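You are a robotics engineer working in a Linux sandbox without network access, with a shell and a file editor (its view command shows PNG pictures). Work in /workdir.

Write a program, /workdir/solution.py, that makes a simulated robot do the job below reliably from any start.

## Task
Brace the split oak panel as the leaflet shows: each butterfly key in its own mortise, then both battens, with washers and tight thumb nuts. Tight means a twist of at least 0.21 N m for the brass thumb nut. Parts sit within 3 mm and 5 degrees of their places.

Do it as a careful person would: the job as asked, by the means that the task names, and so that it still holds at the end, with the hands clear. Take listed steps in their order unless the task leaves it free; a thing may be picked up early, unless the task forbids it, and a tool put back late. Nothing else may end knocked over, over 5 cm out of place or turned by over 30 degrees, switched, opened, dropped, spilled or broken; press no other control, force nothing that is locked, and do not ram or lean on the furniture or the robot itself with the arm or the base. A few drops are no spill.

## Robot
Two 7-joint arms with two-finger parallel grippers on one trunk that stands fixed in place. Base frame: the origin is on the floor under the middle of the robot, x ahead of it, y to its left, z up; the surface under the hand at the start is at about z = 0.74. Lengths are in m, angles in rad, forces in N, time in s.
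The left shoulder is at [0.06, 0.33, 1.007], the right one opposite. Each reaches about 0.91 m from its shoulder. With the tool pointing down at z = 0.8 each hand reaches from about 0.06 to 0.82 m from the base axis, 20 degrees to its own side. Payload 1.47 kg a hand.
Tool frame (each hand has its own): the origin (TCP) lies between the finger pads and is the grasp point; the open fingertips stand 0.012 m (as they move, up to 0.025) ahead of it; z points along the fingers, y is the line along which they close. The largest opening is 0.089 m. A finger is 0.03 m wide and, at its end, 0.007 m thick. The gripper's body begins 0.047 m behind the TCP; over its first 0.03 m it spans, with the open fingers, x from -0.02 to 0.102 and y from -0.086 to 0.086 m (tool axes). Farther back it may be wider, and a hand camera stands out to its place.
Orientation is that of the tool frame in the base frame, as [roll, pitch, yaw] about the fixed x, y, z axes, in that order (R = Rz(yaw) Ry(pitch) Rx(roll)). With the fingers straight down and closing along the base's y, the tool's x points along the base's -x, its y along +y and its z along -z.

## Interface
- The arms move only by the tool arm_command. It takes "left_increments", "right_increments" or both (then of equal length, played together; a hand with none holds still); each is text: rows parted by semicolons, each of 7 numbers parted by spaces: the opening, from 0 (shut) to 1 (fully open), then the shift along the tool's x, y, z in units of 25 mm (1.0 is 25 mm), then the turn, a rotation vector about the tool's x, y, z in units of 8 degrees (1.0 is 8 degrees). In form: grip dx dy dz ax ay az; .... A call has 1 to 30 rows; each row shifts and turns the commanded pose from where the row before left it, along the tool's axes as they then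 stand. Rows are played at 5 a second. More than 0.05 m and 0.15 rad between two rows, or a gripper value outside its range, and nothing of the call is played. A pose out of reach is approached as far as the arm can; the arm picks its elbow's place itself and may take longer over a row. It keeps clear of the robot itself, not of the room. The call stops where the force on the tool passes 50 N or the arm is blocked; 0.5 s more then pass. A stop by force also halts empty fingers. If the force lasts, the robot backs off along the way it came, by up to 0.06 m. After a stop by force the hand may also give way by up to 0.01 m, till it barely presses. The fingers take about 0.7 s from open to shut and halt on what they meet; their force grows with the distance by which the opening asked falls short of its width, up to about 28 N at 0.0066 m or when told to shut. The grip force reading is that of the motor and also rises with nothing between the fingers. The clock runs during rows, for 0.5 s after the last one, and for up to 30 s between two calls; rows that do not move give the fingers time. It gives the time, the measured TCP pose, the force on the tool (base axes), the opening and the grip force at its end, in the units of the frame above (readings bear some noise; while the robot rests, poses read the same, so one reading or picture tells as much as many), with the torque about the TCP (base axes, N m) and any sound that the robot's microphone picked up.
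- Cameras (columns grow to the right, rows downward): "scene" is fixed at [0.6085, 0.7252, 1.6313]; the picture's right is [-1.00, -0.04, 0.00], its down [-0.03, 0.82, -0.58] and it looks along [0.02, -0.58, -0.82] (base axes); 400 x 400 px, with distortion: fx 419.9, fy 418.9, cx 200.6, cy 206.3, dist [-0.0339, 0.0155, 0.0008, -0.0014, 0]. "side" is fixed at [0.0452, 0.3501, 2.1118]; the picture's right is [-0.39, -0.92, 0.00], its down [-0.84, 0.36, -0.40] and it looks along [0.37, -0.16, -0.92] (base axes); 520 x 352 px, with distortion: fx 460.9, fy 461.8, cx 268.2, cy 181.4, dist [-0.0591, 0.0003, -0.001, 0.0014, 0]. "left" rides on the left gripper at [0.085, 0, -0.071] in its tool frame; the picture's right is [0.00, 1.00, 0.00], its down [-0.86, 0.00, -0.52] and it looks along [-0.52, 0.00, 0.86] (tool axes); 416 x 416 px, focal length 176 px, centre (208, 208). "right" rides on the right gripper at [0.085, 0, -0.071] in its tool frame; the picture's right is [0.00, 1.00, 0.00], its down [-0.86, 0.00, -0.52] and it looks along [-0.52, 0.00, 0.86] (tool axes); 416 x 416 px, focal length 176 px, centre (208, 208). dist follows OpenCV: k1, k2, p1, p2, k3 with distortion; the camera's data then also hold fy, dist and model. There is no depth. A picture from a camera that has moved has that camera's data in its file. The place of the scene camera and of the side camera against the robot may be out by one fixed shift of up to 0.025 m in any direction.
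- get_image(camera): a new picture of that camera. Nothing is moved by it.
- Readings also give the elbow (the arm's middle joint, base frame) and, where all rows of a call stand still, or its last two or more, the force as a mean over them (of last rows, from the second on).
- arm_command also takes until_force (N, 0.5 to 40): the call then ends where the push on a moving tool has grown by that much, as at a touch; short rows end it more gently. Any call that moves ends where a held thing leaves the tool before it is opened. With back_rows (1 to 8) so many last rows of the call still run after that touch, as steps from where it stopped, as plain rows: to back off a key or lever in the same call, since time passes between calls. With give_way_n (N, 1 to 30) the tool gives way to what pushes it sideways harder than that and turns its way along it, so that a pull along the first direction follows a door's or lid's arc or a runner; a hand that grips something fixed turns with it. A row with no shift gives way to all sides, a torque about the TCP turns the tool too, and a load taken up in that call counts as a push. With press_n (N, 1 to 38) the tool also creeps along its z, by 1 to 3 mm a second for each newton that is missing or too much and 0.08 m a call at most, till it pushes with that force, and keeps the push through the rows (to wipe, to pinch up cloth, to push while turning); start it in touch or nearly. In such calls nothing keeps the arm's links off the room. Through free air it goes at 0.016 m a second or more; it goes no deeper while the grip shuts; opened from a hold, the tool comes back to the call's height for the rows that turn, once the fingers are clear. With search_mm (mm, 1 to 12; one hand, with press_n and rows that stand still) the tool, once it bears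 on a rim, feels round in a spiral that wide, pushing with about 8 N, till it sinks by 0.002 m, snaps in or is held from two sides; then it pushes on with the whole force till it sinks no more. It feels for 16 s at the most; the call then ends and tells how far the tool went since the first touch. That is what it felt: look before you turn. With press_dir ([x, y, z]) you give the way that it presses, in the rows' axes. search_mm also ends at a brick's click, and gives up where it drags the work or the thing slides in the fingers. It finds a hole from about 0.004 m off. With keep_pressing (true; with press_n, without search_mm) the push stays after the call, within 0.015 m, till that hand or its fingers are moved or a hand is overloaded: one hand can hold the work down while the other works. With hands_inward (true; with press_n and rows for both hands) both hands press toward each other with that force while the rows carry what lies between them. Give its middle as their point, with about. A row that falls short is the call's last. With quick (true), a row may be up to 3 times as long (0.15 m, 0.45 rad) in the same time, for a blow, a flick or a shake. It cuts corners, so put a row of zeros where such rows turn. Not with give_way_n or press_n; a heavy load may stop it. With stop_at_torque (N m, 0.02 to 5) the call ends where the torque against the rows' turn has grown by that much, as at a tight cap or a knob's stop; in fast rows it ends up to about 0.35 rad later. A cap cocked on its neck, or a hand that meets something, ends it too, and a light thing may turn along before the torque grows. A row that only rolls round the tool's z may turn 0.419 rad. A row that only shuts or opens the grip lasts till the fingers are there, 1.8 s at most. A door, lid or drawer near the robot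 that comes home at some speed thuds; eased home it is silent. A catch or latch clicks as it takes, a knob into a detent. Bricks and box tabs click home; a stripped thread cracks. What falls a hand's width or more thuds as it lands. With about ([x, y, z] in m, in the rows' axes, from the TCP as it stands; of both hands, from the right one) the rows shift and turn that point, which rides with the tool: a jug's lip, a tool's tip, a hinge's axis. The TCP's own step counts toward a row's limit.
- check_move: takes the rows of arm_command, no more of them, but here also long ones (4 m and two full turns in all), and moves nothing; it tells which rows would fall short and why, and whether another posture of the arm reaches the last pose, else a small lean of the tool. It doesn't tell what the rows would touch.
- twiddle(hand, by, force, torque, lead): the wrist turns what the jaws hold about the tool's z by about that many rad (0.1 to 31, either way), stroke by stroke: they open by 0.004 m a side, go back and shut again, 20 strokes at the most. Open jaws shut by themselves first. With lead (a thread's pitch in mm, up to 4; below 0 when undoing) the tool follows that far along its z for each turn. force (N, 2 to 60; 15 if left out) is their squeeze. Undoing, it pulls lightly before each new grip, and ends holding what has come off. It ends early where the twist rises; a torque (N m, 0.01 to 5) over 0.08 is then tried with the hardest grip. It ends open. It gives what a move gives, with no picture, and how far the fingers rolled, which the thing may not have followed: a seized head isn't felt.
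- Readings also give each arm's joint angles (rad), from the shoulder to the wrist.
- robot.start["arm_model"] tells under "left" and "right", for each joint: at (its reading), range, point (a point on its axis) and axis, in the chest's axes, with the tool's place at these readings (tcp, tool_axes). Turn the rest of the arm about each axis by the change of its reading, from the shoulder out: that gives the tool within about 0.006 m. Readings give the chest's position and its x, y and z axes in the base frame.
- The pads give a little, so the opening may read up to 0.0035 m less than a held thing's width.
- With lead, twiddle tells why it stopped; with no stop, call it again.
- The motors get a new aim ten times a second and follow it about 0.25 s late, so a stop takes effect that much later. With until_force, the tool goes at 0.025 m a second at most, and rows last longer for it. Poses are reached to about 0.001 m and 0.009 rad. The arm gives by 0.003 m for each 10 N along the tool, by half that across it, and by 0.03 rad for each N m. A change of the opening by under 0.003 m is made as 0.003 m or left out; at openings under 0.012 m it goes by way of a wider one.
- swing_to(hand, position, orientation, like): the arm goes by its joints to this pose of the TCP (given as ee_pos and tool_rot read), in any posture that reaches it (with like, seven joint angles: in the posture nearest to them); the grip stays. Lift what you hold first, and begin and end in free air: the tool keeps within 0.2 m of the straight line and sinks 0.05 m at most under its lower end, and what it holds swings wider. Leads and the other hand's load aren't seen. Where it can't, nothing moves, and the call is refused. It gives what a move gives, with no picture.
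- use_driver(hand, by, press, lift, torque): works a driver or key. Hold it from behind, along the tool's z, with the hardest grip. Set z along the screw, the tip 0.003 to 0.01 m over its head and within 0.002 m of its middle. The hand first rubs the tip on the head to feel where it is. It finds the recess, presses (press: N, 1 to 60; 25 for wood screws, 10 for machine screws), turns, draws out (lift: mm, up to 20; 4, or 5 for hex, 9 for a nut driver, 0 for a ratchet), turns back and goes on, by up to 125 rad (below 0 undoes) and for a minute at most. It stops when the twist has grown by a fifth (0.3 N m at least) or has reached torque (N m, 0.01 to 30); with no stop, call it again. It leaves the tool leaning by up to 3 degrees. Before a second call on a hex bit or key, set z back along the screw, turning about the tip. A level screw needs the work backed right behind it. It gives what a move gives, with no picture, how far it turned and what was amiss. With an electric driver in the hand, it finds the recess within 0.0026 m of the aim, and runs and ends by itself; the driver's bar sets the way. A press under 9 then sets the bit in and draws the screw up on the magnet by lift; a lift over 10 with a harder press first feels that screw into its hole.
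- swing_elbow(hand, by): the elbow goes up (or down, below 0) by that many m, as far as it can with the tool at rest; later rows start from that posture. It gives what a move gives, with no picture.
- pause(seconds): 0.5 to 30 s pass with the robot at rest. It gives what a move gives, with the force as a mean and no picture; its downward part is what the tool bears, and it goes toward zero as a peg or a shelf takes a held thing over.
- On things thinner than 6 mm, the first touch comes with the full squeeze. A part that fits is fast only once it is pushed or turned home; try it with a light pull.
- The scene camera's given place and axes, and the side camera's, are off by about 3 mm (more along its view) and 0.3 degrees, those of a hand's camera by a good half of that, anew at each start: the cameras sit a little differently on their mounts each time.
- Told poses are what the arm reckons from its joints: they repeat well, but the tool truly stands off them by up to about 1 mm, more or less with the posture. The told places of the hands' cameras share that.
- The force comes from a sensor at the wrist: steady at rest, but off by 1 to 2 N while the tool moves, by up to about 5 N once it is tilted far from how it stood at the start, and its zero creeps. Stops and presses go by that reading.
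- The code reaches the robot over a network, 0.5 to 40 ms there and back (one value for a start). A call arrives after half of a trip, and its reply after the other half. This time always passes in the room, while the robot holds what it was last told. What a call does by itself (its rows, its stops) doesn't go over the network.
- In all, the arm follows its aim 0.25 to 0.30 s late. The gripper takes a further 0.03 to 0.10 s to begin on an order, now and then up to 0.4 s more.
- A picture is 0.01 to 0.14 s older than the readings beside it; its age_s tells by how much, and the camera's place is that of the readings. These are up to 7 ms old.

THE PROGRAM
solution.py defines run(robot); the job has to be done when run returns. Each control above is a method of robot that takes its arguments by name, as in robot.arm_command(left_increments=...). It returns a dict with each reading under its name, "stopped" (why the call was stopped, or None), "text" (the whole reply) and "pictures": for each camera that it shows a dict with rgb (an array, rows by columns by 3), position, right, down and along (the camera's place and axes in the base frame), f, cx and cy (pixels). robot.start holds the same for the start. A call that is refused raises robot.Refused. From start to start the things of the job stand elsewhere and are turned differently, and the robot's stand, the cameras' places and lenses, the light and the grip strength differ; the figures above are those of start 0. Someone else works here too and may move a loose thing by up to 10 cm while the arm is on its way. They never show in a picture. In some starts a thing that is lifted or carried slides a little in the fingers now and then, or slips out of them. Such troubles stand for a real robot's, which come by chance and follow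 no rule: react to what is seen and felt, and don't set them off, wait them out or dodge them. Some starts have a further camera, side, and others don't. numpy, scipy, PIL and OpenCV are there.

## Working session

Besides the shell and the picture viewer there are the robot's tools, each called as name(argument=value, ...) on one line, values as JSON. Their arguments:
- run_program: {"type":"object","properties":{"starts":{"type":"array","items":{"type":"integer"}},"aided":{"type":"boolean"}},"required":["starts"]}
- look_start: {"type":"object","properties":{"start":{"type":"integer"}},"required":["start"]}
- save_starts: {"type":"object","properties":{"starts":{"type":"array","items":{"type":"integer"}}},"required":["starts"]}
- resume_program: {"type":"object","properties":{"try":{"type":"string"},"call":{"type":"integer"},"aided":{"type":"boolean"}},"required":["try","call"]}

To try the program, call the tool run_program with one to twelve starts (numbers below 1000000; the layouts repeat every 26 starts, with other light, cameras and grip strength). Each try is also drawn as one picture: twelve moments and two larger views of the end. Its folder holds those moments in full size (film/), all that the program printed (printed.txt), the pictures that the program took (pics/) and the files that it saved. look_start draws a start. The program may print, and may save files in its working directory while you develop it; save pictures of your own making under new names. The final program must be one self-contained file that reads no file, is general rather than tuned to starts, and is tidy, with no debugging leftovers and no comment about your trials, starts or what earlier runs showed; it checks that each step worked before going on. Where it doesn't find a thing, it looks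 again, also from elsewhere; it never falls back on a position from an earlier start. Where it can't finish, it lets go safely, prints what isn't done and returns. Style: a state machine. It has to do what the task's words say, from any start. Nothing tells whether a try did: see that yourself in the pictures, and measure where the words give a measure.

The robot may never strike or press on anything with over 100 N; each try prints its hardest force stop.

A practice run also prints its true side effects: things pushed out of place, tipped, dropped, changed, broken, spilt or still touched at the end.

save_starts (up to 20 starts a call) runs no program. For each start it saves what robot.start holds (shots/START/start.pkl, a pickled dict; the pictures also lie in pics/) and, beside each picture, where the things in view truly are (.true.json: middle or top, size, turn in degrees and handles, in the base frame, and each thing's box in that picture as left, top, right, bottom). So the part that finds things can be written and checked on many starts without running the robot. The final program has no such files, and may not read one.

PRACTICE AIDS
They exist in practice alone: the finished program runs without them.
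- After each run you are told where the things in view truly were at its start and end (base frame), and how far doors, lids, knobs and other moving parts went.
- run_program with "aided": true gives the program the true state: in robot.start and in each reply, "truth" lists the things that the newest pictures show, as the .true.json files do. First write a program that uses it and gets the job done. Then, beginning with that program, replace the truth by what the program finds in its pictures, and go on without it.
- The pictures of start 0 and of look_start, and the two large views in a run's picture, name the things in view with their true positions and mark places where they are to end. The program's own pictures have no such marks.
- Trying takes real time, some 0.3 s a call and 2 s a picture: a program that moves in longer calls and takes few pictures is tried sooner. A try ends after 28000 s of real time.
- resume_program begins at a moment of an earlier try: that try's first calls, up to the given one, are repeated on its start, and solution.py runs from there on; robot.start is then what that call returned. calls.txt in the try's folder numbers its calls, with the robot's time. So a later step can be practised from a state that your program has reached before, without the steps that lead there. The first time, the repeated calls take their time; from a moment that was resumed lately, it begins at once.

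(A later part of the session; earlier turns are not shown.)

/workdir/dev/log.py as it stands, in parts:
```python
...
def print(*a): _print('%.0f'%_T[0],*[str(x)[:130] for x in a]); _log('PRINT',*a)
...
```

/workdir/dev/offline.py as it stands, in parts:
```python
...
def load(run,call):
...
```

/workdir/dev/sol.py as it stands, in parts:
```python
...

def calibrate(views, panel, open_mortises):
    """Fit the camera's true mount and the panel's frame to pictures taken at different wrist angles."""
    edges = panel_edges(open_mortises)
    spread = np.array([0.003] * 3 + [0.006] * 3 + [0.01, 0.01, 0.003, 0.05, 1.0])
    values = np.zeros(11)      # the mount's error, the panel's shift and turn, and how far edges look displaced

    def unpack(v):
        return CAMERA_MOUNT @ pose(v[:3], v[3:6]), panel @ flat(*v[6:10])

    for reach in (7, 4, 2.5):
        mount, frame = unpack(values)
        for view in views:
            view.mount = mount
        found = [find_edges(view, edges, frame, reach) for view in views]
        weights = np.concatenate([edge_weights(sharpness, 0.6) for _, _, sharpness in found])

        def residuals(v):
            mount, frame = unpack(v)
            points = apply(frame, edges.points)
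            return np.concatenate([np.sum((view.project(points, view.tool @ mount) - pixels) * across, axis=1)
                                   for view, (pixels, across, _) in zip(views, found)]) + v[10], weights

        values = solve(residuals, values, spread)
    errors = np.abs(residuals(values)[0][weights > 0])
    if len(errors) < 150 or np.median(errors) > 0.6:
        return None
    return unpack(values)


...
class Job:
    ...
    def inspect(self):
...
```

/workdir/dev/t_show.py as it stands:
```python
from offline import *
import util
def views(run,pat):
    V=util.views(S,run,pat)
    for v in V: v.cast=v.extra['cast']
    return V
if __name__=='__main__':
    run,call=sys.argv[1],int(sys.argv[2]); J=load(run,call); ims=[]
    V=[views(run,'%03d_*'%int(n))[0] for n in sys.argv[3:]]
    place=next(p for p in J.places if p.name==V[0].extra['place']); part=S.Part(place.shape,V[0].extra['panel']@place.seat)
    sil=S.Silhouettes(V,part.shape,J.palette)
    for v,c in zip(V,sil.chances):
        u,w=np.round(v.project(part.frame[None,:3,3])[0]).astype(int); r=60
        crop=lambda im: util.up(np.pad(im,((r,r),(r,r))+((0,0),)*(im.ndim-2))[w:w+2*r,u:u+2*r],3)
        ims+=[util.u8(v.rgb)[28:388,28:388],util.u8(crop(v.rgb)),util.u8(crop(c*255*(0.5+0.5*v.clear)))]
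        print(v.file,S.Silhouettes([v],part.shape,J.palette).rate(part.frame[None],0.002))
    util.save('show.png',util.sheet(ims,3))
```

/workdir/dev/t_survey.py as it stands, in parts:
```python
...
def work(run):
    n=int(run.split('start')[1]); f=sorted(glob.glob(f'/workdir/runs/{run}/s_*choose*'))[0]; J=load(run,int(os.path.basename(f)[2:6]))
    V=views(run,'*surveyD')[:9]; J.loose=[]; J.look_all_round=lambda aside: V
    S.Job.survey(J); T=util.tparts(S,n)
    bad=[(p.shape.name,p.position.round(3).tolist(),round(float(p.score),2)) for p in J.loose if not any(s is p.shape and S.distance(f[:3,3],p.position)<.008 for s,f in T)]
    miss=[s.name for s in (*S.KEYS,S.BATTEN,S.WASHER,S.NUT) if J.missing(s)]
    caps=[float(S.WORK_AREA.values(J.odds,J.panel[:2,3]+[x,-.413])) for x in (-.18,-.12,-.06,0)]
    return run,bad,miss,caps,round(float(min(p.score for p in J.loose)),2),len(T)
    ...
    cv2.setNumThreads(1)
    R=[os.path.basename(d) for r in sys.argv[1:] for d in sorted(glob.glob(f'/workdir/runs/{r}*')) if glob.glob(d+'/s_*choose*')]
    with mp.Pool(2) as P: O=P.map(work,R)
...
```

run_program(starts=[140,141,142,143,144,145,146,147,148,149,150,151], aided=false)

```text
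start 140: the program ran to its end; ended at 1137 s after 702 calls; force stops 0; side effects: none; picture: runs/030_start140/film.png
truly, at the start (base frame, m): small butterfly key middle [0.663, -0.075, 0.751], turned -164.0 degrees; large butterfly key middle [0.647, 0.417, 0.751], turned -153.0 degrees; medium butterfly key middle [0.562, 0.424, 0.751], turned 63.0 degrees; extra large butterfly key middle [0.597, -0.081, 0.751], turned -26.0 degrees; pale batten middle [0.407, 0.406, 0.749], turned 96.0 degrees; pale batten middle [0.331, 0.004, 0.749], turned 87.0 degrees; thick white washer middle [0.724, 0.358, 0.744], turned -47.0 degrees; thick white washer middle [0.449, 0.467, 0.744], turned 179.0 degrees; thick white washer middle [0.725, 0.21, 0.744], turned -140.0 degrees; thick white washer middle [0.71, 0.131, 0.744], turned -16.0 degrees; brass thumb nut middle [0.536, 0.503, 0.748], turned 44.0 degrees; brass thumb nut middle [0.737, 0.44, 0.748], turned -142.0 degrees; brass thumb nut middle [0.781, -0.12, 0.748], turned -147.0 degrees; brass thumb nut middle [0.721, 0.056, 0.748], turned 91.0 degrees; split oak panel middle [0.564, 0.175, 0.776], turned -90.0 degrees; gilt capital middle [0.444, -0.238, 0.748], turned -90.0 degrees
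truly, at the end (base frame, m): small butterfly key middle [0.564, 0.314, 0.772], turned 90.0 degrees; large butterfly key middle [0.565, 0.204, 0.772], turned 90.0 degrees; medium butterfly key middle [0.565, 0.146, 0.772], turned -90.0 degrees; extra large butterfly key middle [0.565, 0.037, 0.772], turned -90.0 degrees; pale batten middle [0.565, 0.261, 0.779], turned 90.0 degrees; pale batten middle [0.566, 0.09, 0.779], turned 90.0 degrees; thick white washer middle [0.496, 0.261, 0.792], turned -151.0 degrees; thick white washer middle [0.497, 0.091, 0.792], turned 134.0 degrees; thick white washer middle [0.633, 0.091, 0.792], turned -64.0 degrees; thick white washer middle [0.633, 0.261, 0.792], turned 90.0 degrees; brass thumb nut middle [0.497, 0.091, 0.804], turned 41.0 degrees; brass thumb nut middle [0.496, 0.261, 0.804], turned -172.0 degrees; brass thumb nut middle [0.632, 0.261, 0.804], turned -148.0 degrees; brass thumb nut middle [0.633, 0.091, 0.804], turned 86.0 degrees; gilt gable middle [0.349, -0.5, 0.767], turned -90.0 degrees; gilt cornice middle [0.419, -0.56, 0.748], turned -90.0 degrees
104 fit: the medium key slipped from the left hand
234 pick: the fingers closed to 0 mm, which is not the small key

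start 141: the program ran to its end; ended at 1164 s after 731 calls; force stops 0; side effects: none; picture: runs/030_start141/film.png
truly, at the start (base frame, m): small butterfly key middle [0.713, 0.031, 0.751], turned 173.0 degrees; large butterfly key middle [0.684, 0.523, 0.751], turned 57.0 degrees; medium butterfly key middle [0.72, 0.281, 0.751], turned 5.0 degrees; extra large butterfly key middle [0.492, -0.117, 0.751], turned -5.0 degrees; pale batten middle [0.539, 0.455, 0.749], turned -93.0 degrees; pale batten middle [0.461, -0.02, 0.749], turned -99.0 degrees; thick white washer middle [0.757, 0.515, 0.744], turned -4.0 degrees; thick white washer middle [0.607, 0.556, 0.744], turned -49.0 degrees; thick white washer middle [0.378, 0.113, 0.744], turned -32.0 degrees; thick white washer middle [0.575, -0.093, 0.744], turned 70.0 degrees; brass thumb nut middle [0.713, 0.438, 0.748], turned 137.0 degrees; brass thumb nut middle [0.398, 0.462, 0.748], turned -156.0 degrees; brass thumb nut middle [0.718, 0.124, 0.748], turned 138.0 degrees; brass thumb nut middle [0.725, -0.061, 0.748], turned -2.0 degrees; gilt capital middle [0.384, -0.188, 0.748], turned -90.0 degrees; gilt capital middle [0.444, -0.188, 0.748], turned -90.0 degrees
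truly, at the end (base frame, m): small butterfly key middle [0.564, 0.363, 0.772], turned -90.0 degrees; large butterfly key middle [0.564, 0.253, 0.772], turned -90.0 degrees; medium butterfly key middle [0.564, 0.195, 0.772], turned -90.0 degrees; extra large butterfly key middle [0.565, 0.087, 0.772], turned -89.0 degrees; pale batten middle [0.565, 0.14, 0.779], turned -90.0 degrees; pale batten middle [0.564, 0.31, 0.779], turned -90.0 degrees; thick white washer middle [0.497, 0.14, 0.792], turned -48.0 degrees; thick white washer middle [0.632, 0.311, 0.792], turned -79.0 degrees; thick white washer middle [0.495, 0.31, 0.792], turned -3.0 degrees; thick white washer middle [0.633, 0.14, 0.792], turned 127.0 degrees; brass thumb nut middle [0.632, 0.14, 0.804], turned 76.0 degrees; brass thumb nut middle [0.632, 0.31, 0.804], turned 163.0 degrees; brass thumb nut middle [0.496, 0.14, 0.804], turned 147.0 degrees; brass thumb nut middle [0.496, 0.31, 0.804], turned 8.0 degrees; gilt gable middle [0.349, -0.45, 0.767], turned -90.0 degrees; gilt cornice middle [0.419, -0.51, 0.748], turned -90.0 degrees
99 fit: the extra large key slipped from the right hand
292 pick: the medium key does not lie as it did

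start 142: the program ran to its end; ended at 1246 s after 752 calls; force stops 0; side effects: none; picture: runs/030_start142/film.png
truly, at the start (base frame, m): small butterfly key middle [0.836, -0.075, 0.751], turned 117.0 degrees; large butterfly key middle [0.39, 0.412, 0.751], turned -4.0 degrees; medium butterfly key middle [0.472, 0.481, 0.751], turned -172.0 degrees; extra large butterfly key middle [0.35, 0.0, 0.751], turned -164.0 degrees; pale batten middle [0.568, 0.392, 0.749], turned -84.0 degrees; pale batten middle [0.555, -0.069, 0.749], turned 101.0 degrees; thick white washer middle [0.848, 0.441, 0.744], turned -47.0 degrees; thick white washer middle [0.655, 0.537, 0.744], turned 88.0 degrees; thick white washer middle [0.647, -0.132, 0.744], turned -47.0 degrees; thick white washer middle [0.412, -0.043, 0.744], turned -101.0 degrees; brass thumb nut middle [0.655, 0.47, 0.748], turned 28.0 degrees; brass thumb nut middle [0.723, 0.266, 0.748], turned -6.0 degrees; brass thumb nut middle [0.707, 0.053, 0.748], turned 27.0 degrees; brass thumb nut middle [0.724, -0.1, 0.748], turned -121.0 degrees; gilt capital middle [0.444, -0.238, 0.748], turned -90.0 degrees; gilt capital middle [0.384, -0.238, 0.748], turned -90.0 degrees
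truly, at the end (base frame, m): small butterfly key middle [0.565, 0.312, 0.772], turned 90.0 degrees; large butterfly key middle [0.564, 0.202, 0.772], turned 90.0 degrees; medium butterfly key middle [0.565, 0.144, 0.772], turned 90.0 degrees; extra large butterfly key middle [0.565, 0.037, 0.772], turned -90.0 degrees; pale batten middle [0.565, 0.26, 0.779], turned -90.0 degrees; pale batten middle [0.565, 0.09, 0.779], turned 90.0 degrees; thick white washer middle [0.633, 0.089, 0.792], turned -95.0 degrees; thick white washer middle [0.633, 0.26, 0.792], turned 73.0 degrees; thick white washer middle [0.497, 0.09, 0.792], turned -17.0 degrees; thick white washer middle [0.496, 0.259, 0.792], turned -71.0 degrees; brass thumb nut middle [0.497, 0.089, 0.804], turned 9.0 degrees; brass thumb nut middle [0.496, 0.259, 0.804], turned 56.0 degrees; brass thumb nut middle [0.632, 0.26, 0.804], turned 167.0 degrees; brass thumb nut middle [0.633, 0.09, 0.804], turned -52.0 degrees; gilt gable middle [0.349, -0.5, 0.767], turned -90.0 degrees; gilt cornice middle [0.419, -0.56, 0.748], turned -90.0 degrees
163 fit: the large key slipped from the left hand
557 fit: the thumb nut slipped from the left hand

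start 143: the program ran to its end; ended at 1095 s after 704 calls; force stops 0; side effects: none; picture: runs/030_start143/film.png
truly, at the start (base frame, m): small butterfly key middle [0.721, -0.052, 0.751], turned -117.0 degrees; large butterfly key middle [0.707, 0.505, 0.751], turned 36.0 degrees; medium butterfly key middle [0.622, 0.496, 0.751], turned -44.0 degrees; extra large butterfly key middle [0.47, -0.104, 0.751], turned 48.0 degrees; pale batten middle [0.45, 0.472, 0.749], turned -94.0 degrees; pale batten middle [0.584, 0.006, 0.749], turned -99.0 degrees; thick white washer middle [0.729, 0.126, 0.744], turned -94.0 degrees; thick white washer middle [0.848, 0.54, 0.744], turned -170.0 degrees; thick white washer middle [0.735, 0.257, 0.744], turned 124.0 degrees; thick white washer middle [0.334, 0.056, 0.744], turned -162.0 degrees; brass thumb nut middle [0.723, 0.358, 0.748], turned -121.0 degrees; brass thumb nut middle [0.788, 0.484, 0.748], turned 72.0 degrees; brass thumb nut middle [0.695, 0.196, 0.748], turned 177.0 degrees; brass thumb nut middle [0.568, -0.08, 0.748], turned 48.0 degrees; gilt capital middle [0.444, -0.188, 0.748], turned -90.0 degrees; gilt capital middle [0.504, -0.188, 0.748], turned -90.0 degrees
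truly, at the end (base frame, m): small butterfly key middle [0.564, 0.363, 0.772], turned 90.0 degrees; large butterfly key middle [0.564, 0.253, 0.772], turned -90.0 degrees; medium butterfly key middle [0.564, 0.194, 0.772], turned -90.0 degrees; extra large butterfly key middle [0.564, 0.087, 0.772], turned 90.0 degrees; pale batten middle [0.564, 0.309, 0.779], turned -90.0 degrees; pale batten middle [0.564, 0.14, 0.779], turned -90.0 degrees; thick white washer middle [0.632, 0.139, 0.792], turned -34.0 degrees; thick white washer middle [0.496, 0.139, 0.792], turned 24.0 degrees; thick white washer middle [0.496, 0.31, 0.792], turned -161.0 degrees; thick white washer middle [0.632, 0.31, 0.792], turned -116.0 degrees; brass thumb nut middle [0.495, 0.31, 0.804], turned 162.0 degrees; brass thumb nut middle [0.632, 0.14, 0.804], turned -111.0 degrees; brass thumb nut middle [0.631, 0.31, 0.804], turned 171.0 degrees; brass thumb nut middle [0.496, 0.14, 0.804], turned 89.0 degrees; gilt gable middle [0.349, -0.45, 0.767], turned -90.0 degrees; gilt cornice middle [0.419, -0.51, 0.748], turned -90.0 degrees

start 144: the program ran to its end; ended at 1106 s after 730 calls; force stops 0; side effects: none; picture: runs/030_start144/film.png
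truly, at the start (base frame, m): small butterfly key middle [0.758, -0.258, 0.751], turned 123.0 degrees; large butterfly key middle [0.427, 0.319, 0.751], turned -95.0 degrees; medium butterfly key middle [0.595, 0.357, 0.751], turned -88.0 degrees; extra large butterfly key middle [0.372, -0.164, 0.751], turned -62.0 degrees; pale batten middle [0.391, 0.099, 0.749], turned -18.0 degrees; pale batten middle [0.603, -0.198, 0.749], turned -86.0 degrees; thick white washer middle [0.804, 0.312, 0.744], turned -167.0 degrees; thick white washer middle [0.752, 0.354, 0.744], turned -114.0 degrees; thick white washer middle [0.733, -0.013, 0.744], turned -43.0 degrees; thick white washer middle [0.714, 0.105, 0.744], turned -159.0 degrees; brass thumb nut middle [0.651, 0.275, 0.748], turned 24.0 degrees; brass thumb nut middle [0.727, 0.209, 0.748], turned -20.0 degrees; brass thumb nut middle [0.73, -0.119, 0.748], turned -174.0 degrees; brass thumb nut middle [0.641, -0.258, 0.748], turned 117.0 degrees; black backboard middle [0.579, 0.738, 0.768], turned -90.0 degrees; small purple slat middle [0.572, 0.51, 0.746], turned -89.0 degrees
truly, at the end (base frame, m): small butterfly key middle [0.564, 0.164, 0.772], turned -90.0 degrees; large butterfly key middle [0.564, 0.053, 0.772], turned 90.0 degrees; medium butterfly key middle [0.564, -0.004, 0.772], turned -90.0 degrees; extra large butterfly key middle [0.564, -0.113, 0.772], turned -90.0 degrees; pale batten middle [0.564, -0.059, 0.779], turned -90.0 degrees; pale batten middle [0.564, 0.111, 0.779], turned -90.0 degrees; thick white washer middle [0.632, -0.06, 0.792], turned 164.0 degrees; thick white washer middle [0.496, -0.06, 0.792], turned -158.0 degrees; thick white washer middle [0.632, 0.11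, 0.792], turned -89.0 degrees; thick white washer middle [0.496, 0.11, 0.792], turned -84.0 degrees; brass thumb nut middle [0.495, -0.06, 0.804], turned -10.0 degrees; brass thumb nut middle [0.495, 0.11, 0.804], turned 30.0 degrees; brass thumb nut middle [0.631, 0.11, 0.804], turned 163.0 degrees; brass thumb nut middle [0.631, -0.06, 0.804], turned 173.0 degrees; red column middle [0.414, -0.51, 0.79], turned -90.0 degrees; blue column middle [0.469, -0.51, 0.79], turned -90.0 degrees

start 145: the program ran to its end; ended at 1213 s after 757 calls; force stops 0; side effects: none; picture: runs/030_start145/film.png
truly, at the start (base frame, m): small butterfly key middle [0.315, -0.014, 0.751], turned 103.0 degrees; large butterfly key middle [0.525, 0.465, 0.751], turned 67.0 degrees; medium butterfly key middle [0.698, 0.349, 0.751], turned 138.0 degrees; extra large butterfly key middle [0.339, -0.088, 0.751], turned 147.0 degrees; pale batten middle [0.496, 0.37, 0.749], turned -91.0 degrees; pale batten middle [0.614, -0.1, 0.749], turned -95.0 degrees; thick white washer middle [0.711, 0.208, 0.744], turned -125.0 degrees; thick white washer middle [0.657, 0.432, 0.744], turned 168.0 degrees; thick white washer middle [0.41, -0.076, 0.744], turned -118.0 degrees; thick white washer middle [0.823, -0.16, 0.744], turned 127.0 degrees; brass thumb nut middle [0.735, 0.267, 0.748], turned 147.0 degrees; brass thumb nut middle [0.826, 0.412, 0.748], turned -79.0 degrees; brass thumb nut middle [0.727, 0.059, 0.748], turned -57.0 degrees; brass thumb nut middle [0.657, -0.154, 0.748], turned -172.0 degrees; small purple slat middle [0.572, 0.61, 0.746], turned -89.0 degrees; small red slat middle [0.562, 0.538, 0.746], turned -88.0 degrees
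truly, at the end (base frame, m): small butterfly key middle [0.563, 0.263, 0.772], turned 90.0 degrees; large butterfly key middle [0.563, 0.153, 0.772], turned -90.0 degrees; medium butterfly key middle [0.564, 0.095, 0.772], turned 90.0 degrees; extra large butterfly key middle [0.564, -0.013, 0.772], turned 90.0 degrees; pale batten middle [0.564, 0.21, 0.779], turned -89.0 degrees; pale batten middle [0.564, 0.04, 0.779], turned -90.0 degrees; thick white washer middle [0.632, 0.04, 0.792], turned -74.0 degrees; thick white washer middle [0.496, 0.21, 0.792], turned 139.0 degrees; thick white washer middle [0.496, 0.041, 0.792], turned -102.0 degrees; thick white washer middle [0.631, 0.21, 0.792], turned 117.0 degrees; brass thumb nut middle [0.496, 0.04, 0.804], turned -173.0 degrees; brass thumb nut middle [0.495, 0.21, 0.804], turned -77.0 degrees; brass thumb nut middle [0.631, 0.21, 0.804], turned 16.0 degrees; brass thumb nut middle [0.632, 0.04, 0.804], turned 163.0 degrees; gilt gable middle [0.349, -0.55, 0.767], turned -90.0 degrees; red column middle [0.414, -0.41, 0.79], turned -90.0 degrees
967 set_down: the thumb nut slipped from the left hand

start 146: the program ran to its end; ended at 1141 s after 718 calls; force stops 0; side effects: none; picture: runs/030_start146/film.png
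truly, at the start (base frame, m): small butterfly key middle [0.716, -0.059, 0.751], turned -149.0 degrees; large butterfly key middle [0.547, 0.388, 0.751], turned 123.0 degrees; medium butterfly key middle [0.659, 0.414, 0.751], turned 147.0 degrees; extra large butterfly key middle [0.554, -0.212, 0.751], turned 1.0 degrees; pale batten middle [0.386, 0.394, 0.749], turned 101.0 degrees; pale batten middle [0.512, -0.131, 0.749], turned 98.0 degrees; thick white washer middle [0.719, 0.183, 0.744], turned 19.0 degrees; thick white washer middle [0.748, 0.444, 0.744], turned -40.0 degrees; thick white washer middle [0.727, 0.128, 0.744], turned -37.0 degrees; thick white washer middle [0.832, -0.156, 0.744], turned -124.0 degrees; brass thumb nut middle [0.631, 0.346, 0.748], turned 178.0 degrees; brass thumb nut middle [0.812, 0.409, 0.748], turned -177.0 degrees; brass thumb nut middle [0.656, -0.134, 0.748], turned -101.0 degrees; brass thumb nut middle [0.645, -0.197, 0.748], turned -105.0 degrees; gilt capital middle [0.444, -0.288, 0.748], turned -90.0 degrees; gilt capital middle [0.384, -0.288, 0.748], turned -90.0 degrees
truly, at the end (base frame, m): small butterfly key middle [0.565, 0.263, 0.772], turned -90.0 degrees; large butterfly key middle [0.565, 0.153, 0.772], turned 90.0 degrees; medium butterfly key middle [0.565, 0.095, 0.772], turned 90.0 degrees; extra large butterfly key middle [0.565, -0.012, 0.772], turned 90.0 degrees; pale batten middle [0.565, 0.211, 0.779], turned 90.0 degrees; pale batten middle [0.564, 0.041, 0.779], turned 90.0 degrees; thick white washer middle [0.497, 0.21, 0.792], turned 93.0 degrees; thick white washer middle [0.633, 0.04, 0.792], turned -85.0 degrees; thick white washer middle [0.633, 0.211, 0.792], turned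 38.0 degrees; thick white washer middle [0.497, 0.04, 0.792], turned -156.0 degrees; brass thumb nut middle [0.496, 0.04, 0.804], turned 173.0 degrees; brass thumb nut middle [0.632, 0.211, 0.804], turned 52.0 degrees; brass thumb nut middle [0.632, 0.041, 0.804], turned -61.0 degrees; brass thumb nut middle [0.496, 0.21, 0.804], turned -110.0 degrees; gilt gable middle [0.349, -0.55, 0.767], turned -90.0 degrees; red column middle [0.414, -0.41, 0.79], turned -90.0 degrees
450 pick: the washer does not lie as it did

start 147: the program ran to its end; ended at 1122 s after 738 calls; force stops 0; side effects: none; picture: runs/030_start147/film.png
truly, at the start (base frame, m): small butterfly key middle [0.806, -0.201, 0.751], turned -39.0 degrees; large butterfly key middle [0.421, 0.333, 0.751], turned 100.0 degrees; medium butterfly key middle [0.327, 0.324, 0.751], turned 30.0 degrees; extra large butterfly key middle [0.708, -0.206, 0.751], turned 5.0 degrees; pale batten middle [0.571, 0.351, 0.749], turned -102.0 degrees; pale batten middle [0.62, -0.116, 0.749], turned 88.0 degrees; thick white washer middle [0.721, 0.155, 0.744], turned 173.0 degrees; thick white washer middle [0.423, 0.225, 0.744], turned -51.0 degrees; thick white washer middle [0.493, -0.147, 0.744], turned 86.0 degrees; thick white washer middle [0.707, -0.008, 0.744], turned -112.0 degrees; brass thumb nut middle [0.806, 0.399, 0.748], turned -27.0 degrees; brass thumb nut middle [0.655, 0.471, 0.748], turned -28.0 degrees; brass thumb nut middle [0.72, 0.085, 0.748], turned 136.0 degrees; brass thumb nut middle [0.637, -0.199, 0.748], turned -34.0 degrees; split oak panel middle [0.564, 0.125, 0.776], turned -90.0 degrees; gilt capital middle [0.384, -0.288, 0.748], turned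 -90.0 degrees
truly, at the end (base frame, m): small butterfly key middle [0.563, 0.262, 0.772], turned -90.0 degrees; large butterfly key middle [0.563, 0.152, 0.772], turned 91.0 degrees; medium butterfly key middle [0.563, 0.094, 0.772], turned -90.0 degrees; extra large butterfly key middle [0.563, -0.014, 0.772], turned 90.0 degrees; pale batten middle [0.563, 0.209, 0.779], turned -90.0 degrees; pale batten middle [0.563, 0.04, 0.779], turned 90.0 degrees; thick white washer middle [0.631, 0.039, 0.792], turned -128.0 degrees; thick white washer middle [0.495, 0.209, 0.792], turned -53.0 degrees; thick white washer middle [0.495, 0.04, 0.792], turned 100.0 degrees; thick white washer middle [0.632, 0.209, 0.792], turned 37.0 degrees; brass thumb nut middle [0.631, 0.209, 0.804], turned -123.0 degrees; brass thumb nut middle [0.631, 0.039, 0.804], turned -48.0 degrees; brass thumb nut middle [0.495, 0.209, 0.804], turned -143.0 degrees; brass thumb nut middle [0.495, 0.039, 0.804], turned -56.0 degrees; gilt gable middle [0.349, -0.55, 0.767], turned -90.0 degrees; red column middle [0.414, -0.41, 0.79], turned -90.0 degrees
446 fit: the washer on the far stud of the second batten stops 2 mm short

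start 148: the program ran to its end; ended at 1050 s after 675 calls; force stops 0; side effects: none; picture: runs/030_start148/film.png
truly, at the start (base frame, m): small butterfly key middle [0.31, 0.002, 0.751], turned -151.0 degrees; large butterfly key middle [0.481, 0.472, 0.751], turned -62.0 degrees; medium butterfly key middle [0.647, 0.456, 0.751], turned -28.0 degrees; extra large butterfly key middle [0.516, -0.215, 0.751], turned 160.0 degrees; pale batten middle [0.56, 0.359, 0.749], turned -97.0 degrees; pale batten middle [0.54, -0.114, 0.749], turned -92.0 degrees; thick white washer middle [0.727, 0.259, 0.744], turned 169.0 degrees; thick white washer middle [0.411, 0.208, 0.744], turned -168.0 degrees; thick white washer middle [0.364, 0.017, 0.744], turned 155.0 degrees; thick white washer middle [0.715, -0.19, 0.744], turned 171.0 degrees; brass thumb nut middle [0.311, 0.371, 0.748], turned -148.0 degrees; brass thumb nut middle [0.702, 0.377, 0.748], turned 88.0 degrees; brass thumb nut middle [0.598, -0.165, 0.748], turned 23.0 degrees; brass thumb nut middle [0.724, -0.126, 0.748], turned 128.0 degrees; gilt capital middle [0.384, -0.288, 0.748], turned -90.0 degrees; gilt capital middle [0.444, -0.288, 0.748], turned -90.0 degrees
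truly, at the end (base frame, m): small butterfly key middle [0.563, 0.262, 0.772], turned 90.0 degrees; large butterfly key middle [0.564, 0.152, 0.772], turned -90.0 degrees; medium butterfly key middle [0.564, 0.095, 0.772], turned -90.0 degrees; extra large butterfly key middle [0.564, -0.013, 0.772], turned -90.0 degrees; pale batten middle [0.564, 0.21, 0.779], turned -90.0 degrees; pale batten middle [0.563, 0.04, 0.779], turned -90.0 degrees; thick white washer middle [0.632, 0.209, 0.792], turned -119.0 degrees; thick white washer middle [0.632, 0.039, 0.792], turned -108.0 degrees; thick white washer middle [0.496, 0.21, 0.792], turned -177.0 degrees; thick white washer middle [0.496, 0.04, 0.792], turned -147.0 degrees; brass thumb nut middle [0.496, 0.04, 0.804], turned 118.0 degrees; brass thumb nut middle [0.632, 0.04, 0.804], turned -14.0 degrees; brass thumb nut middle [0.496, 0.21, 0.804], turned 77.0 degrees; brass thumb nut middle [0.632, 0.21, 0.804], turned -123.0 degrees; gilt gable middle [0.349, -0.55, 0.767], turned -90.0 degrees; red column middle [0.414, -0.41, 0.79], turned -90.0 degrees

start 149: the program ran to its end; ended at 1260 s after 782 calls; force stops 0; side effects: none; picture: runs/030_start149/film.png
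truly, at the start (base frame, m): small butterfly key middle [0.767, -0.148, 0.751], turned -50.0 degrees; large butterfly key middle [0.436, 0.456, 0.751], turned 31.0 degrees; medium butterfly key middle [0.462, 0.373, 0.751], turned 39.0 degrees; extra large butterfly key middle [0.336, -0.104, 0.751], turned -170.0 degrees; pale batten middle [0.655, 0.389, 0.749], turned -92.0 degrees; pale batten middle [0.682, -0.208, 0.749], turned 85.0 degrees; thick white washer middle [0.728, 0.078, 0.744], turned -51.0 degrees; thick white washer middle [0.795, 0.393, 0.744], turned 82.0 degrees; thick white washer middle [0.721, 0.292, 0.744], turned -72.0 degrees; thick white washer middle [0.716, 0.187, 0.744], turned -14.0 degrees; brass thumb nut middle [0.871, 0.473, 0.748], turned 112.0 degrees; brass thumb nut middle [0.557, 0.443, 0.748], turned 141.0 degrees; brass thumb nut middle [0.688, -0.108, 0.748], turned 72.0 degrees; brass thumb nut middle [0.735, -0.087, 0.748], turned -88.0 degrees; gilt capital middle [0.444, -0.288, 0.748], turned -90.0 degrees; gilt capital middle [0.384, -0.288, 0.748], turned -90.0 degrees
truly, at the end (base frame, m): small butterfly key middle [0.564, 0.263, 0.772], turned -90.0 degrees; large butterfly key middle [0.564, 0.153, 0.772], turned -90.0 degrees; medium butterfly key middle [0.564, 0.095, 0.772], turned -90.0 degrees; extra large butterfly key middle [0.564, -0.013, 0.772], turned -90.0 degrees; pale batten middle [0.565, 0.209, 0.779], turned -90.0 degrees; pale batten middle [0.565, 0.041, 0.779], turned 90.0 degrees; thick white washer middle [0.632, 0.21, 0.792], turned 81.0 degrees; thick white washer middle [0.496, 0.039, 0.792], turned -126.0 degrees; thick white washer middle [0.632, 0.04, 0.792], turned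 -12.0 degrees; thick white washer middle [0.496, 0.21, 0.792], turned 61.0 degrees; brass thumb nut middle [0.496, 0.21, 0.804], turned 108.0 degrees; brass thumb nut middle [0.632, 0.21, 0.804], turned 124.0 degrees; brass thumb nut middle [0.496, 0.04, 0.804], turned 99.0 degrees; brass thumb nut middle [0.632, 0.04, 0.804], turned -149.0 degrees; gilt gable middle [0.349, -0.55, 0.767], turned -90.0 degrees; red column middle [0.414, -0.41, 0.79], turned -90.0 degrees
405 pick: the fingers closed to 0 mm, which is not the washer
522 fit: the washer on the near stud of the first batten stops 2 mm short
533 fit: the washer on the near stud of the first batten stops 2 mm short

start 150: the program ran to its end; ended at 1080 s after 685 calls; force stops 0; side effects: none; picture: runs/030_start150/film.png
truly, at the start (base frame, m): small butterfly key middle [0.388, 0.001, 0.751], turned -25.0 degrees; large butterfly key middle [0.406, 0.212, 0.751], turned 26.0 degrees; medium butterfly key middle [0.696, 0.472, 0.751], turned -45.0 degrees; extra large butterfly key middle [0.375, 0.119, 0.751], turned 36.0 degrees; pale batten middle [0.567, 0.353, 0.749], turned -89.0 degrees; pale batten middle [0.536, -0.108, 0.749], turned -88.0 degrees; thick white washer middle [0.724, 0.277, 0.744], turned 171.0 degrees; thick white washer middle [0.718, 0.342, 0.744], turned 13.0 degrees; thick white washer middle [0.707, -0.098, 0.744], turned -31.0 degrees; thick white washer middle [0.741, -0.018, 0.744], turned 95.0 degrees; brass thumb nut middle [0.637, 0.442, 0.748], turned -78.0 degrees; brass thumb nut middle [0.771, 0.466, 0.748], turned -119.0 degrees; brass thumb nut middle [0.638, -0.155, 0.748], turned 175.0 degrees; brass thumb nut middle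 [0.438, -0.168, 0.748], turned 67.0 degrees; gilt capital middle [0.444, -0.288, 0.748], turned -90.0 degrees; gilt capital middle [0.504, -0.288, 0.748], turned -90.0 degrees
truly, at the end (base frame, m): small butterfly key middle [0.564, 0.263, 0.772], turned -90.0 degrees; large butterfly key middle [0.564, 0.153, 0.772], turned -90.0 degrees; medium butterfly key middle [0.564, 0.096, 0.772], turned -90.0 degrees; extra large butterfly key middle [0.564, -0.012, 0.772], turned 90.0 degrees; pale batten middle [0.565, 0.21, 0.779], turned -90.0 degrees; pale batten middle [0.564, 0.041, 0.779], turned -90.0 degrees; thick white washer middle [0.632, 0.04, 0.792], turned -132.0 degrees; thick white washer middle [0.496, 0.21, 0.792], turned -79.0 degrees; thick white washer middle [0.496, 0.041, 0.792], turned 43.0 degrees; thick white washer middle [0.632, 0.21, 0.792], turned 81.0 degrees; brass thumb nut middle [0.496, 0.04, 0.804], turned -80.0 degrees; brass thumb nut middle [0.632, 0.21, 0.804], turned -131.0 degrees; brass thumb nut middle [0.632, 0.04, 0.804], turned -173.0 degrees; brass thumb nut middle [0.496, 0.21, 0.804], turned 101.0 degrees; gilt gable middle [0.349, -0.55, 0.767], turned -90.0 degrees; red column middle [0.414, -0.41, 0.79], turned -90.0 degrees

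start 151: the program ran to its end; ended at 1443 s after 891 calls; force stops 0; side effects: none; picture: runs/030_start151/film.png
truly, at the start (base frame, m): small butterfly key middle [0.705, 0.087, 0.751], turned -32.0 degrees; large butterfly key middle [0.44, 0.424, 0.751], turned 120.0 degrees; medium butterfly key middle [0.523, 0.471, 0.751], turned -88.0 degrees; extra large butterfly key middle [0.858, -0.151, 0.751], turned 139.0 degrees; pale batten middle [0.546, 0.347, 0.749], turned -85.0 degrees; pale batten middle [0.577, -0.116, 0.749], turned 86.0 degrees; thick white washer middle [0.72, 0.207, 0.744], turned 177.0 degrees; thick white washer middle [0.696, 0.28, 0.744], turned -166.0 degrees; thick white washer middle [0.703, 0.013, 0.744], turned 162.0 degrees; thick white washer middle [0.79, -0.121, 0.744], turned 4.0 degrees; brass thumb nut middle [0.62, 0.43, 0.748], turned -46.0 degrees; brass thumb nut middle [0.739, 0.394, 0.748], turned 75.0 degrees; brass thumb nut middle [0.714, -0.056, 0.748], turned 11.0 degrees; brass thumb nut middle [0.649, -0.202, 0.748], turned 107.0 degrees; gilt capital middle [0.564, -0.288, 0.748], turned -90.0 degrees; gilt capital middle [0.504, -0.288, 0.748], turned -90.0 degrees
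truly, at the end (base frame, m): small butterfly key middle [0.564, 0.263, 0.772], turned -90.0 degrees; large butterfly key middle [0.564, 0.153, 0.772], turned 90.0 degrees; medium butterfly key middle [0.564, 0.095, 0.772], turned 90.0 degrees; extra large butterfly key middle [0.564, -0.012, 0.772], turned -90.0 degrees; pale batten middle [0.565, 0.21, 0.779], turned -90.0 degrees; pale batten middle [0.564, 0.041, 0.779], turned 90.0 degrees; thick white washer middle [0.496, 0.211, 0.792], turned -111.0 degrees; thick white washer middle [0.632, 0.041, 0.792], turned 75.0 degrees; thick white washer middle [0.632, 0.211, 0.792], turned -49.0 degrees; thick white washer middle [0.496, 0.04, 0.792], turned -88.0 degrees; brass thumb nut middle [0.496, 0.041, 0.804], turned -141.0 degrees; brass thumb nut middle [0.632, 0.041, 0.804], turned -60.0 degrees; brass thumb nut middle [0.632, 0.211, 0.804], turned 130.0 degrees; brass thumb nut middle [0.496, 0.211, 0.804], turned 56.0 degrees; gilt gable middle [0.349, -0.55, 0.767], turned -90.0 degrees; red column middle [0.414, -0.41, 0.79], turned -90.0 degrees
101 fit: the medium key slipped from the left hand
276 set_down: the extra large key slipped from the right hand
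829 fit: the thumb nut slipped from the left hand
1199 pick: the fingers met something on their way down round the thumb nut
```

```bash
cd /workdir/dev; for d in ../runs/030_*; do echo -n "$(basename $d | cut -c10-) $(grep -c 'PROOF True' $d/log.txt)/$(grep -c PROOF $d/log.txt)  "; done; echo; grep -h "PROOF False" ../runs/030*/log.txt | cut -c1-200; ./lg 030_start147 425 470 190 | grep -v settled; echo; ./lg 030_start149 505 560 190 | grep -v settled
```

```text
140 4/4  141 4/4  142 4/4  143 4/4  144 4/4  145 4/4  146 4/4  147 4/4  148 4/4  149 4/4  150 4/4  151 4/4  
 428.3 #303     SWING l swing_elbow [0.33, 1.09, 0.4, 0.87, -0.49, 1.16, -2.18] -> [0.43, 1.06, 0.18, 0.88, -0.28, 1.12, -2.26] tool moved [-0.4 -0.1 -0.2] None 1.0s
 428.3 #304   shows 0.68 washer [705.7  -8.8 744. ] truth []
 430.7 #306     l arm_com {'until_force': 4.0} pos [703.1  -9.4 767.7] w 42.0 F [0.3 0.1 0.6] Tz 0.010 yaw 0.262 j7 -2.23  
 432.1 #307     l arm_com {} pos [702.7  -9.4 767.9] w 23.7 F [0.3 0.1 1. ] Tz 0.010 yaw 0.262 j7 -2.23  
 433.5 #308     l arm_com {'until_force': 12.0} pos [702.8  -9.4 780.5] w 23.7 F [0.3 0.  0.2] Tz 0.000 yaw 0.261 j7 -2.24  
 433.5 #308   grip washer [705.7  -8.8 744. ] tilt 0 yaw 0 sc 0.87 l w24 t-0.14 r0.00 skew0.00 u-0 d2.2 o18 c0.49 washer on the far stud of the second batten
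 433.5 #308 FIT left washer on the far stud of the second batten
 439.1 #310   fit measure_hold [-1.6 -0.1 -0.5  0.1 11.4 -0. ] match 0.77 seen 0.23
 439.1 #310   fit measure_hold [ 1.   0.3  0.  -1.   4.6  0. ] match 0.76 seen 0.24
 439.1 #310   fit measure_hold [ 3.1  0.2  0.5 -0.3  0.6 -0. ] match 0.60 seen 0.25
 440.1 #312   fit measure_panel [-1.2 -0.5  1.4 -1.6  0.1  0.8] match 1.00 seen 0.49
 444.3 #315     l arm_com {'until_force': 4.0} pos [632.9 209.  816.4] w 23.7 F [ 0.  -0.2  1. ] Tz 0.010 yaw 2.873 j7 -0.17 STOP stopped in row 9 (left hand): the force on the tool changed 
 445.7 #316     l arm_com {'press_n': 10.0} pos [633.  209.  816.4] w 23.7 F [-2.3  0.3 10. ] Tz 0.020 yaw 2.872 j7 -0.17  
 445.7 #316 PRINT fit: the washer on the far stud of the second batten stops 2 mm short
 445.7 #316 RECOVER left 
 448.6 #317     l arm_com {'until_force': 20.0} pos [631.8 209.4 854.3] w 23.7 F [0.2 0.  0.2] Tz 0.010 yaw 2.874 j7 -0.15  
 448.6 #317 FIT left washer on the far stud of the second batten
 450.2 #319   fit measure_hold [ 0.2 -0.1 -0.4 -0.5 22.7  0. ] match 0.77 seen 0.23
 450.2 #319   fit measure_hold [ 2.7  0.3  0.4  0.2  4.  -0. ] match 0.78 seen 0.24
 450.2 #319   fit measure_hold [-0.2 -0.1 -0.1  0.7 -3.1  0. ] match 0.47 seen 0.25
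 451.2 #321   fit measure_panel [-0.  -0.1  1.8 -1.2  0.3  1.1] match 1.00 seen 0.52
 457.8 #327     l arm_com {'until_force': 4.0} pos [632.8 208.4 816. ] w 23.7 F [ 0.2 -0.1  0.7] Tz 0.010 yaw 2.872 j7 -0.15 STOP stopped in row 9 (left hand): the force on the tool changed 
 459.1 #328     l arm_com {'press_n': 10.0} pos [634.  208.3 816. ] w 23.7 F [-2.3  0.2 10. ] Tz 0.030 yaw 2.872 j7 -0.15  
 460.5 #329     l arm_com {} pos [633.9 208.3 816. ] w 33.6 F [0.2 0.  0.4] Tz 0.020 yaw 2.872 j7 -0.15  
 462.4 #331     RETRY go from [633.1 208.2 845.7] to [633.9 208.3 850.3] goal [633.8 207.9 851. ]
 462.4 #331 CHECK left washer on the far stud of the second batten
 465.0 #334   shows 0.73 washer [630.5 209.1 790. ] truth []
 465.0 #334 CHOOSE left 
 465.0 #334 PICK left 
 469.1 #336   sight thumb nut ('0.96', array([-2.,  1.]))

 508.3 #336     SWING r swing_elbow [0.66, 0.77, 0.55, 1.49, -0.44, 1.0, 0.27] -> [0.73, 0.74, 0.46, 1.49, -0.36, 0.99, 0.23] tool moved [0.  0.1 0.8] None 1.0s
 508.3 #337   shows 0.73 washer [360.1 221.2 744. ] truth []
 510.7 #339     r arm_com {'until_force': 4.0} pos [360.7 221.  766. ] w 42.2 F [-0.1 -0.2  0.2] Tz 0.000 yaw -2.095 j7 -0.25  
 511.7 #340     r arm_com {} pos [360.8 221.  766.1] w 23.7 F [-0.2 -0.3  0.1] Tz 0.000 yaw -2.095 j7 -0.25  
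 512.9 #341     r arm_com {'until_force': 12.0} pos [360.5 220.9 778.1] w 23.7 F [-0.2 -0.1 -0.5] Tz -0.010 yaw -2.095 j7 -0.25  
 512.9 #341   grip washer [360.1 221.2 744. ] tilt 0 yaw 0 sc 0.00 r w24 t0.00 r0.00 skew0.00 u-0 d4.3 o18 c0.05 washer on the near stud of the first batten
 512.9 #341 FIT right washer on the near stud of the first batten
 516.6 #343   fit measure_hold [-0.2 -0.9  0.4 -3.2  1.   0. ] match 0.68 seen 0.22
 516.6 #343   fit measure_hold [ 0.3  1.3 -0.3  2.   1.6  0. ] match 0.39 seen 0.24
 516.6 #343   fit measure_hold [ 0.2  0.  -0.1  4.4 -1.2 -0. ] match 0.36 seen 0.25
 517.6 #345   fit measure_panel [-0.8  0.5  3.2 -1.7  0.3 -8. ] match 1.00 seen 0.38
 521.2 #347     r arm_com {'until_force': 4.0} pos [496.8  40.8 814.3] w 23.7 F [-0.2  0.1  0.1] Tz 0.000 yaw -2.353 j7 -0.08 STOP stopped in row 9 (right hand): the force on the tool change
 522.5 #348     r arm_com {'press_n': 10.0} pos [496.8  40.9 814.3] w 23.7 F [-4.6 -4.2 11.1] Tz -0.010 yaw -2.353 j7 -0.08  
 522.5 #348 PRINT fit: the washer on the near stud of the first batten stops 2 mm short
 522.5 #348 RECOVER right 
 525.5 #349     r arm_com {'until_force': 20.0} pos [496.4  41.1 854.2] w 23.7 F [ 0.  -0.1 -0.5] Tz 0.000 yaw -2.353 j7 -0.06  
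 525.5 #349 FIT right washer on the near stud of the first batten
 527.2 #351   fit measure_hold [-0.   0.   0.2 -3.  -0.1  0. ] match 0.74 seen 0.22
 527.2 #351   fit measure_hold [-0.6 -1.7  0.6  0.1 -1.5  0. ] match 0.65 seen 0.23
 527.2 #351   fit measure_hold [ 0.2  0.4 -0.2  0.9 -0.3 -0. ] match 0.31 seen 0.25
 528.2 #353   fit measure_panel [-0.8 -1.7  1.8 -0.8  1.1 -0.9] match 0.91 seen 0.38
 531.8 #355     r arm_com {'until_force': 4.0} pos [496.4  39.9 814.1] w 23.7 F [ 0.  -0.2  0.3] Tz 0.000 yaw -2.362 j7 -0.08 STOP stopped in row 9 (right hand): the force on the tool change
 533.2 #356     r arm_com {'press_n': 10.0} pos [496.7  40.4 814. ] w 23.7 F [-2.7 -2.7 11.2] Tz -0.010 yaw -2.362 j7 -0.08  
 533.2 #356 PRINT fit: the washer on the near stud of the first batten stops 2 mm short
 533.2 #356 RECOVER right 
 536.2 #357     r arm_com {'until_force': 20.0} pos [496.   39.1 852.2] w 23.7 F [-0.2  0.2 -0.5] Tz 0.000 yaw -2.362 j7 -0.06  
 536.2 #357 SET_DOWN right 
 536.2 #357   landing lean [0.0, 0.01, 0.0] washer [360.  80. 744.] tilt 0 yaw -30 sc 0.00
 544.5 #359     r arm_com {'until_force': 3.0} pos [360.1  80.3 765.6] w 23.7 F [-0.2 -0.1  0. ] Tz 0.000 yaw -2.618 j7 -0.61 STOP stopped in row 7 (right hand): the force on the tool change
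 545.5 #360     r arm_com {} pos [360.4  80.5 765.6] w 33.7 F [0.  0.1 0. ] Tz 0.000 yaw -2.618 j7 -0.61  
 546.5 #361 CHOOSE right 
 546.5 #361 SEARCH right 
 546.5 #361   leads [[359.0, 80.0]]
 546.5 #361 INSPECT right 
 552.6 #363     SWING r swing_to [-0.12, -0.42, -0.4, 2.18, -0.17, 1.36, -0.46] -> [-0.56, -0.38, -0.04, 2.19, -0.02, 1.33, -0.59] tool moved [0.6 0.4 2.5] None 1.3s
 557.7 #365     SWING l swing_elbow [0.13, -0.5, 0.65, 2.85, 0.52, 0.61, -0.37] -> [0.24, -0.47, 0.52, 2.86, 0.42, 0.58, -0.3] tool moved [-0.1 -0.2 -0. ] None 1.1s
```

View /workdir/runs/030_start151/film.png

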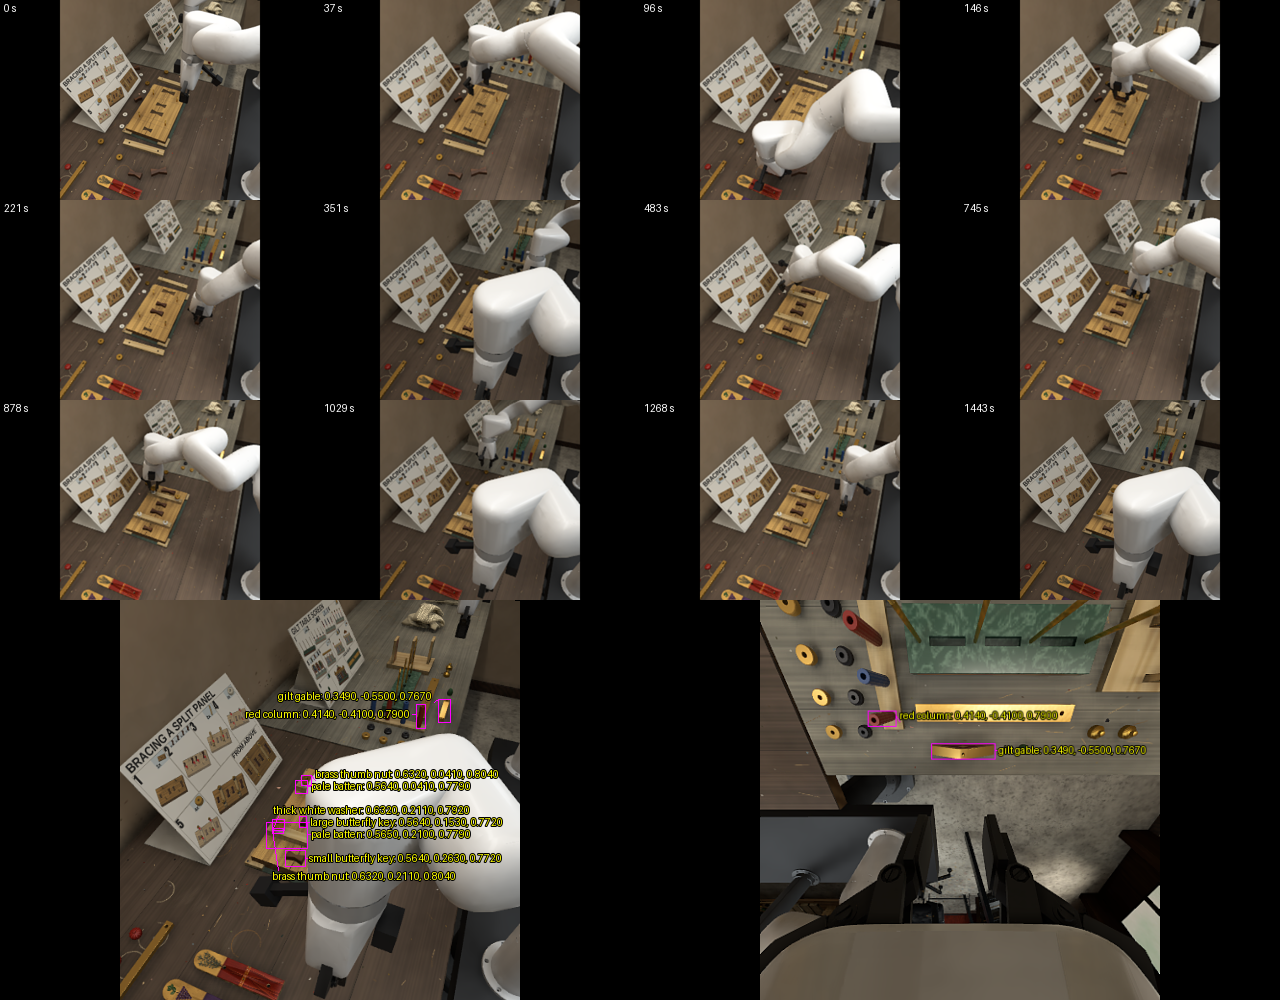

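```bash
cd /workdir/dev; for d in ../runs/02[78]* ../runs/030*; do grep -m1 "  panel" $d/log.txt | awk '{printf "%s ",$NF}'; done; echo; cat > t_cal.py <<'E'
from t_show import *
import os,re,inspect,multiprocessing as mp
src=inspect.getsource(S.calibrate)
def variant(zs):
    g=dict(S.__dict__); exec(src.replace('[0.01, 0.01, 0.003, 0.05, 1.0]','[0.01, 0.01, %g, 0.05, 1.0]'%zs),g); return g['calibrate']
def work(run):
    f=sorted(glob.glob(f'/workdir/runs/{run}/s_*choose*'))[0]; J=load(run,int(os.path.basename(f)[2:6])); out=[]
    for h in 'rl':
        V=views(run,f'*_{h}_calibrateD')[:4]; P=J.panel.copy(); P[2,3]=.77; row=[]
        for zs in (.003,.0003):
            m,p=variant(zs)(V,P,S.KEYS); row+=[p[2,3]*1e3-770,*((np.linalg.inv(S.CAMERA_MOUNT)@m)[:3,3]*1e3),*(p[:2,3]-P[:2,3])*1e3]
        out.append(row)
    return out
if __name__=='__main__':
    cv2.setNumThreads(1)
    R=[os.path.basename(d) for r in sys.argv[1:] for d in sorted(glob.glob(f'/workdir/runs/{r}*'))]
    with mp.Pool(2) as P: O=np.array(P.map(work,R))
    np.set_printoptions(precision=2)
    for k,h in enumerate('rl'): print(h,'mean',O[:,k].mean(0),'\n  std',O[:,k].std(0))
    print(np.corrcoef(O[:,0,0],O[:,1,0])[0,1])
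E
python3 t_cal.py 027 028 030
```

```text
] 769.6] 769.7] 769.8] 769.5] 771.8] 768.2] ] 770.9] 770.9] 769.6] 770.8] 771.8] 769.3] 770.5] 770.5] 770.9] 771.1] 769.8] 768.8] 770.2] 770.5] 770.9] 769.9] 768.7] 769.3] 770.5] ] 768.8] 770.5] 769.4] ] 770.4] 768.5] 770.4] 769.8] 
r mean [ 0.01 -0.17 -0.4   0.31 -0.13  0.24  0.01 -0.17 -0.4   0.32 -0.13  0.24] 
  std [0.65 1.27 0.98 2.27 0.58 0.66 0.47 1.27 0.97 2.21 0.58 0.67]
l mean [ 0.04  0.19 -0.43  0.36  0.   -0.   -0.01  0.19 -0.44  0.39  0.    0.  ] 
  std [0.94 1.12 0.96 2.17 0.   0.   0.52 1.15 0.95 1.99 0.02 0.01]
0.029960651618161603
```

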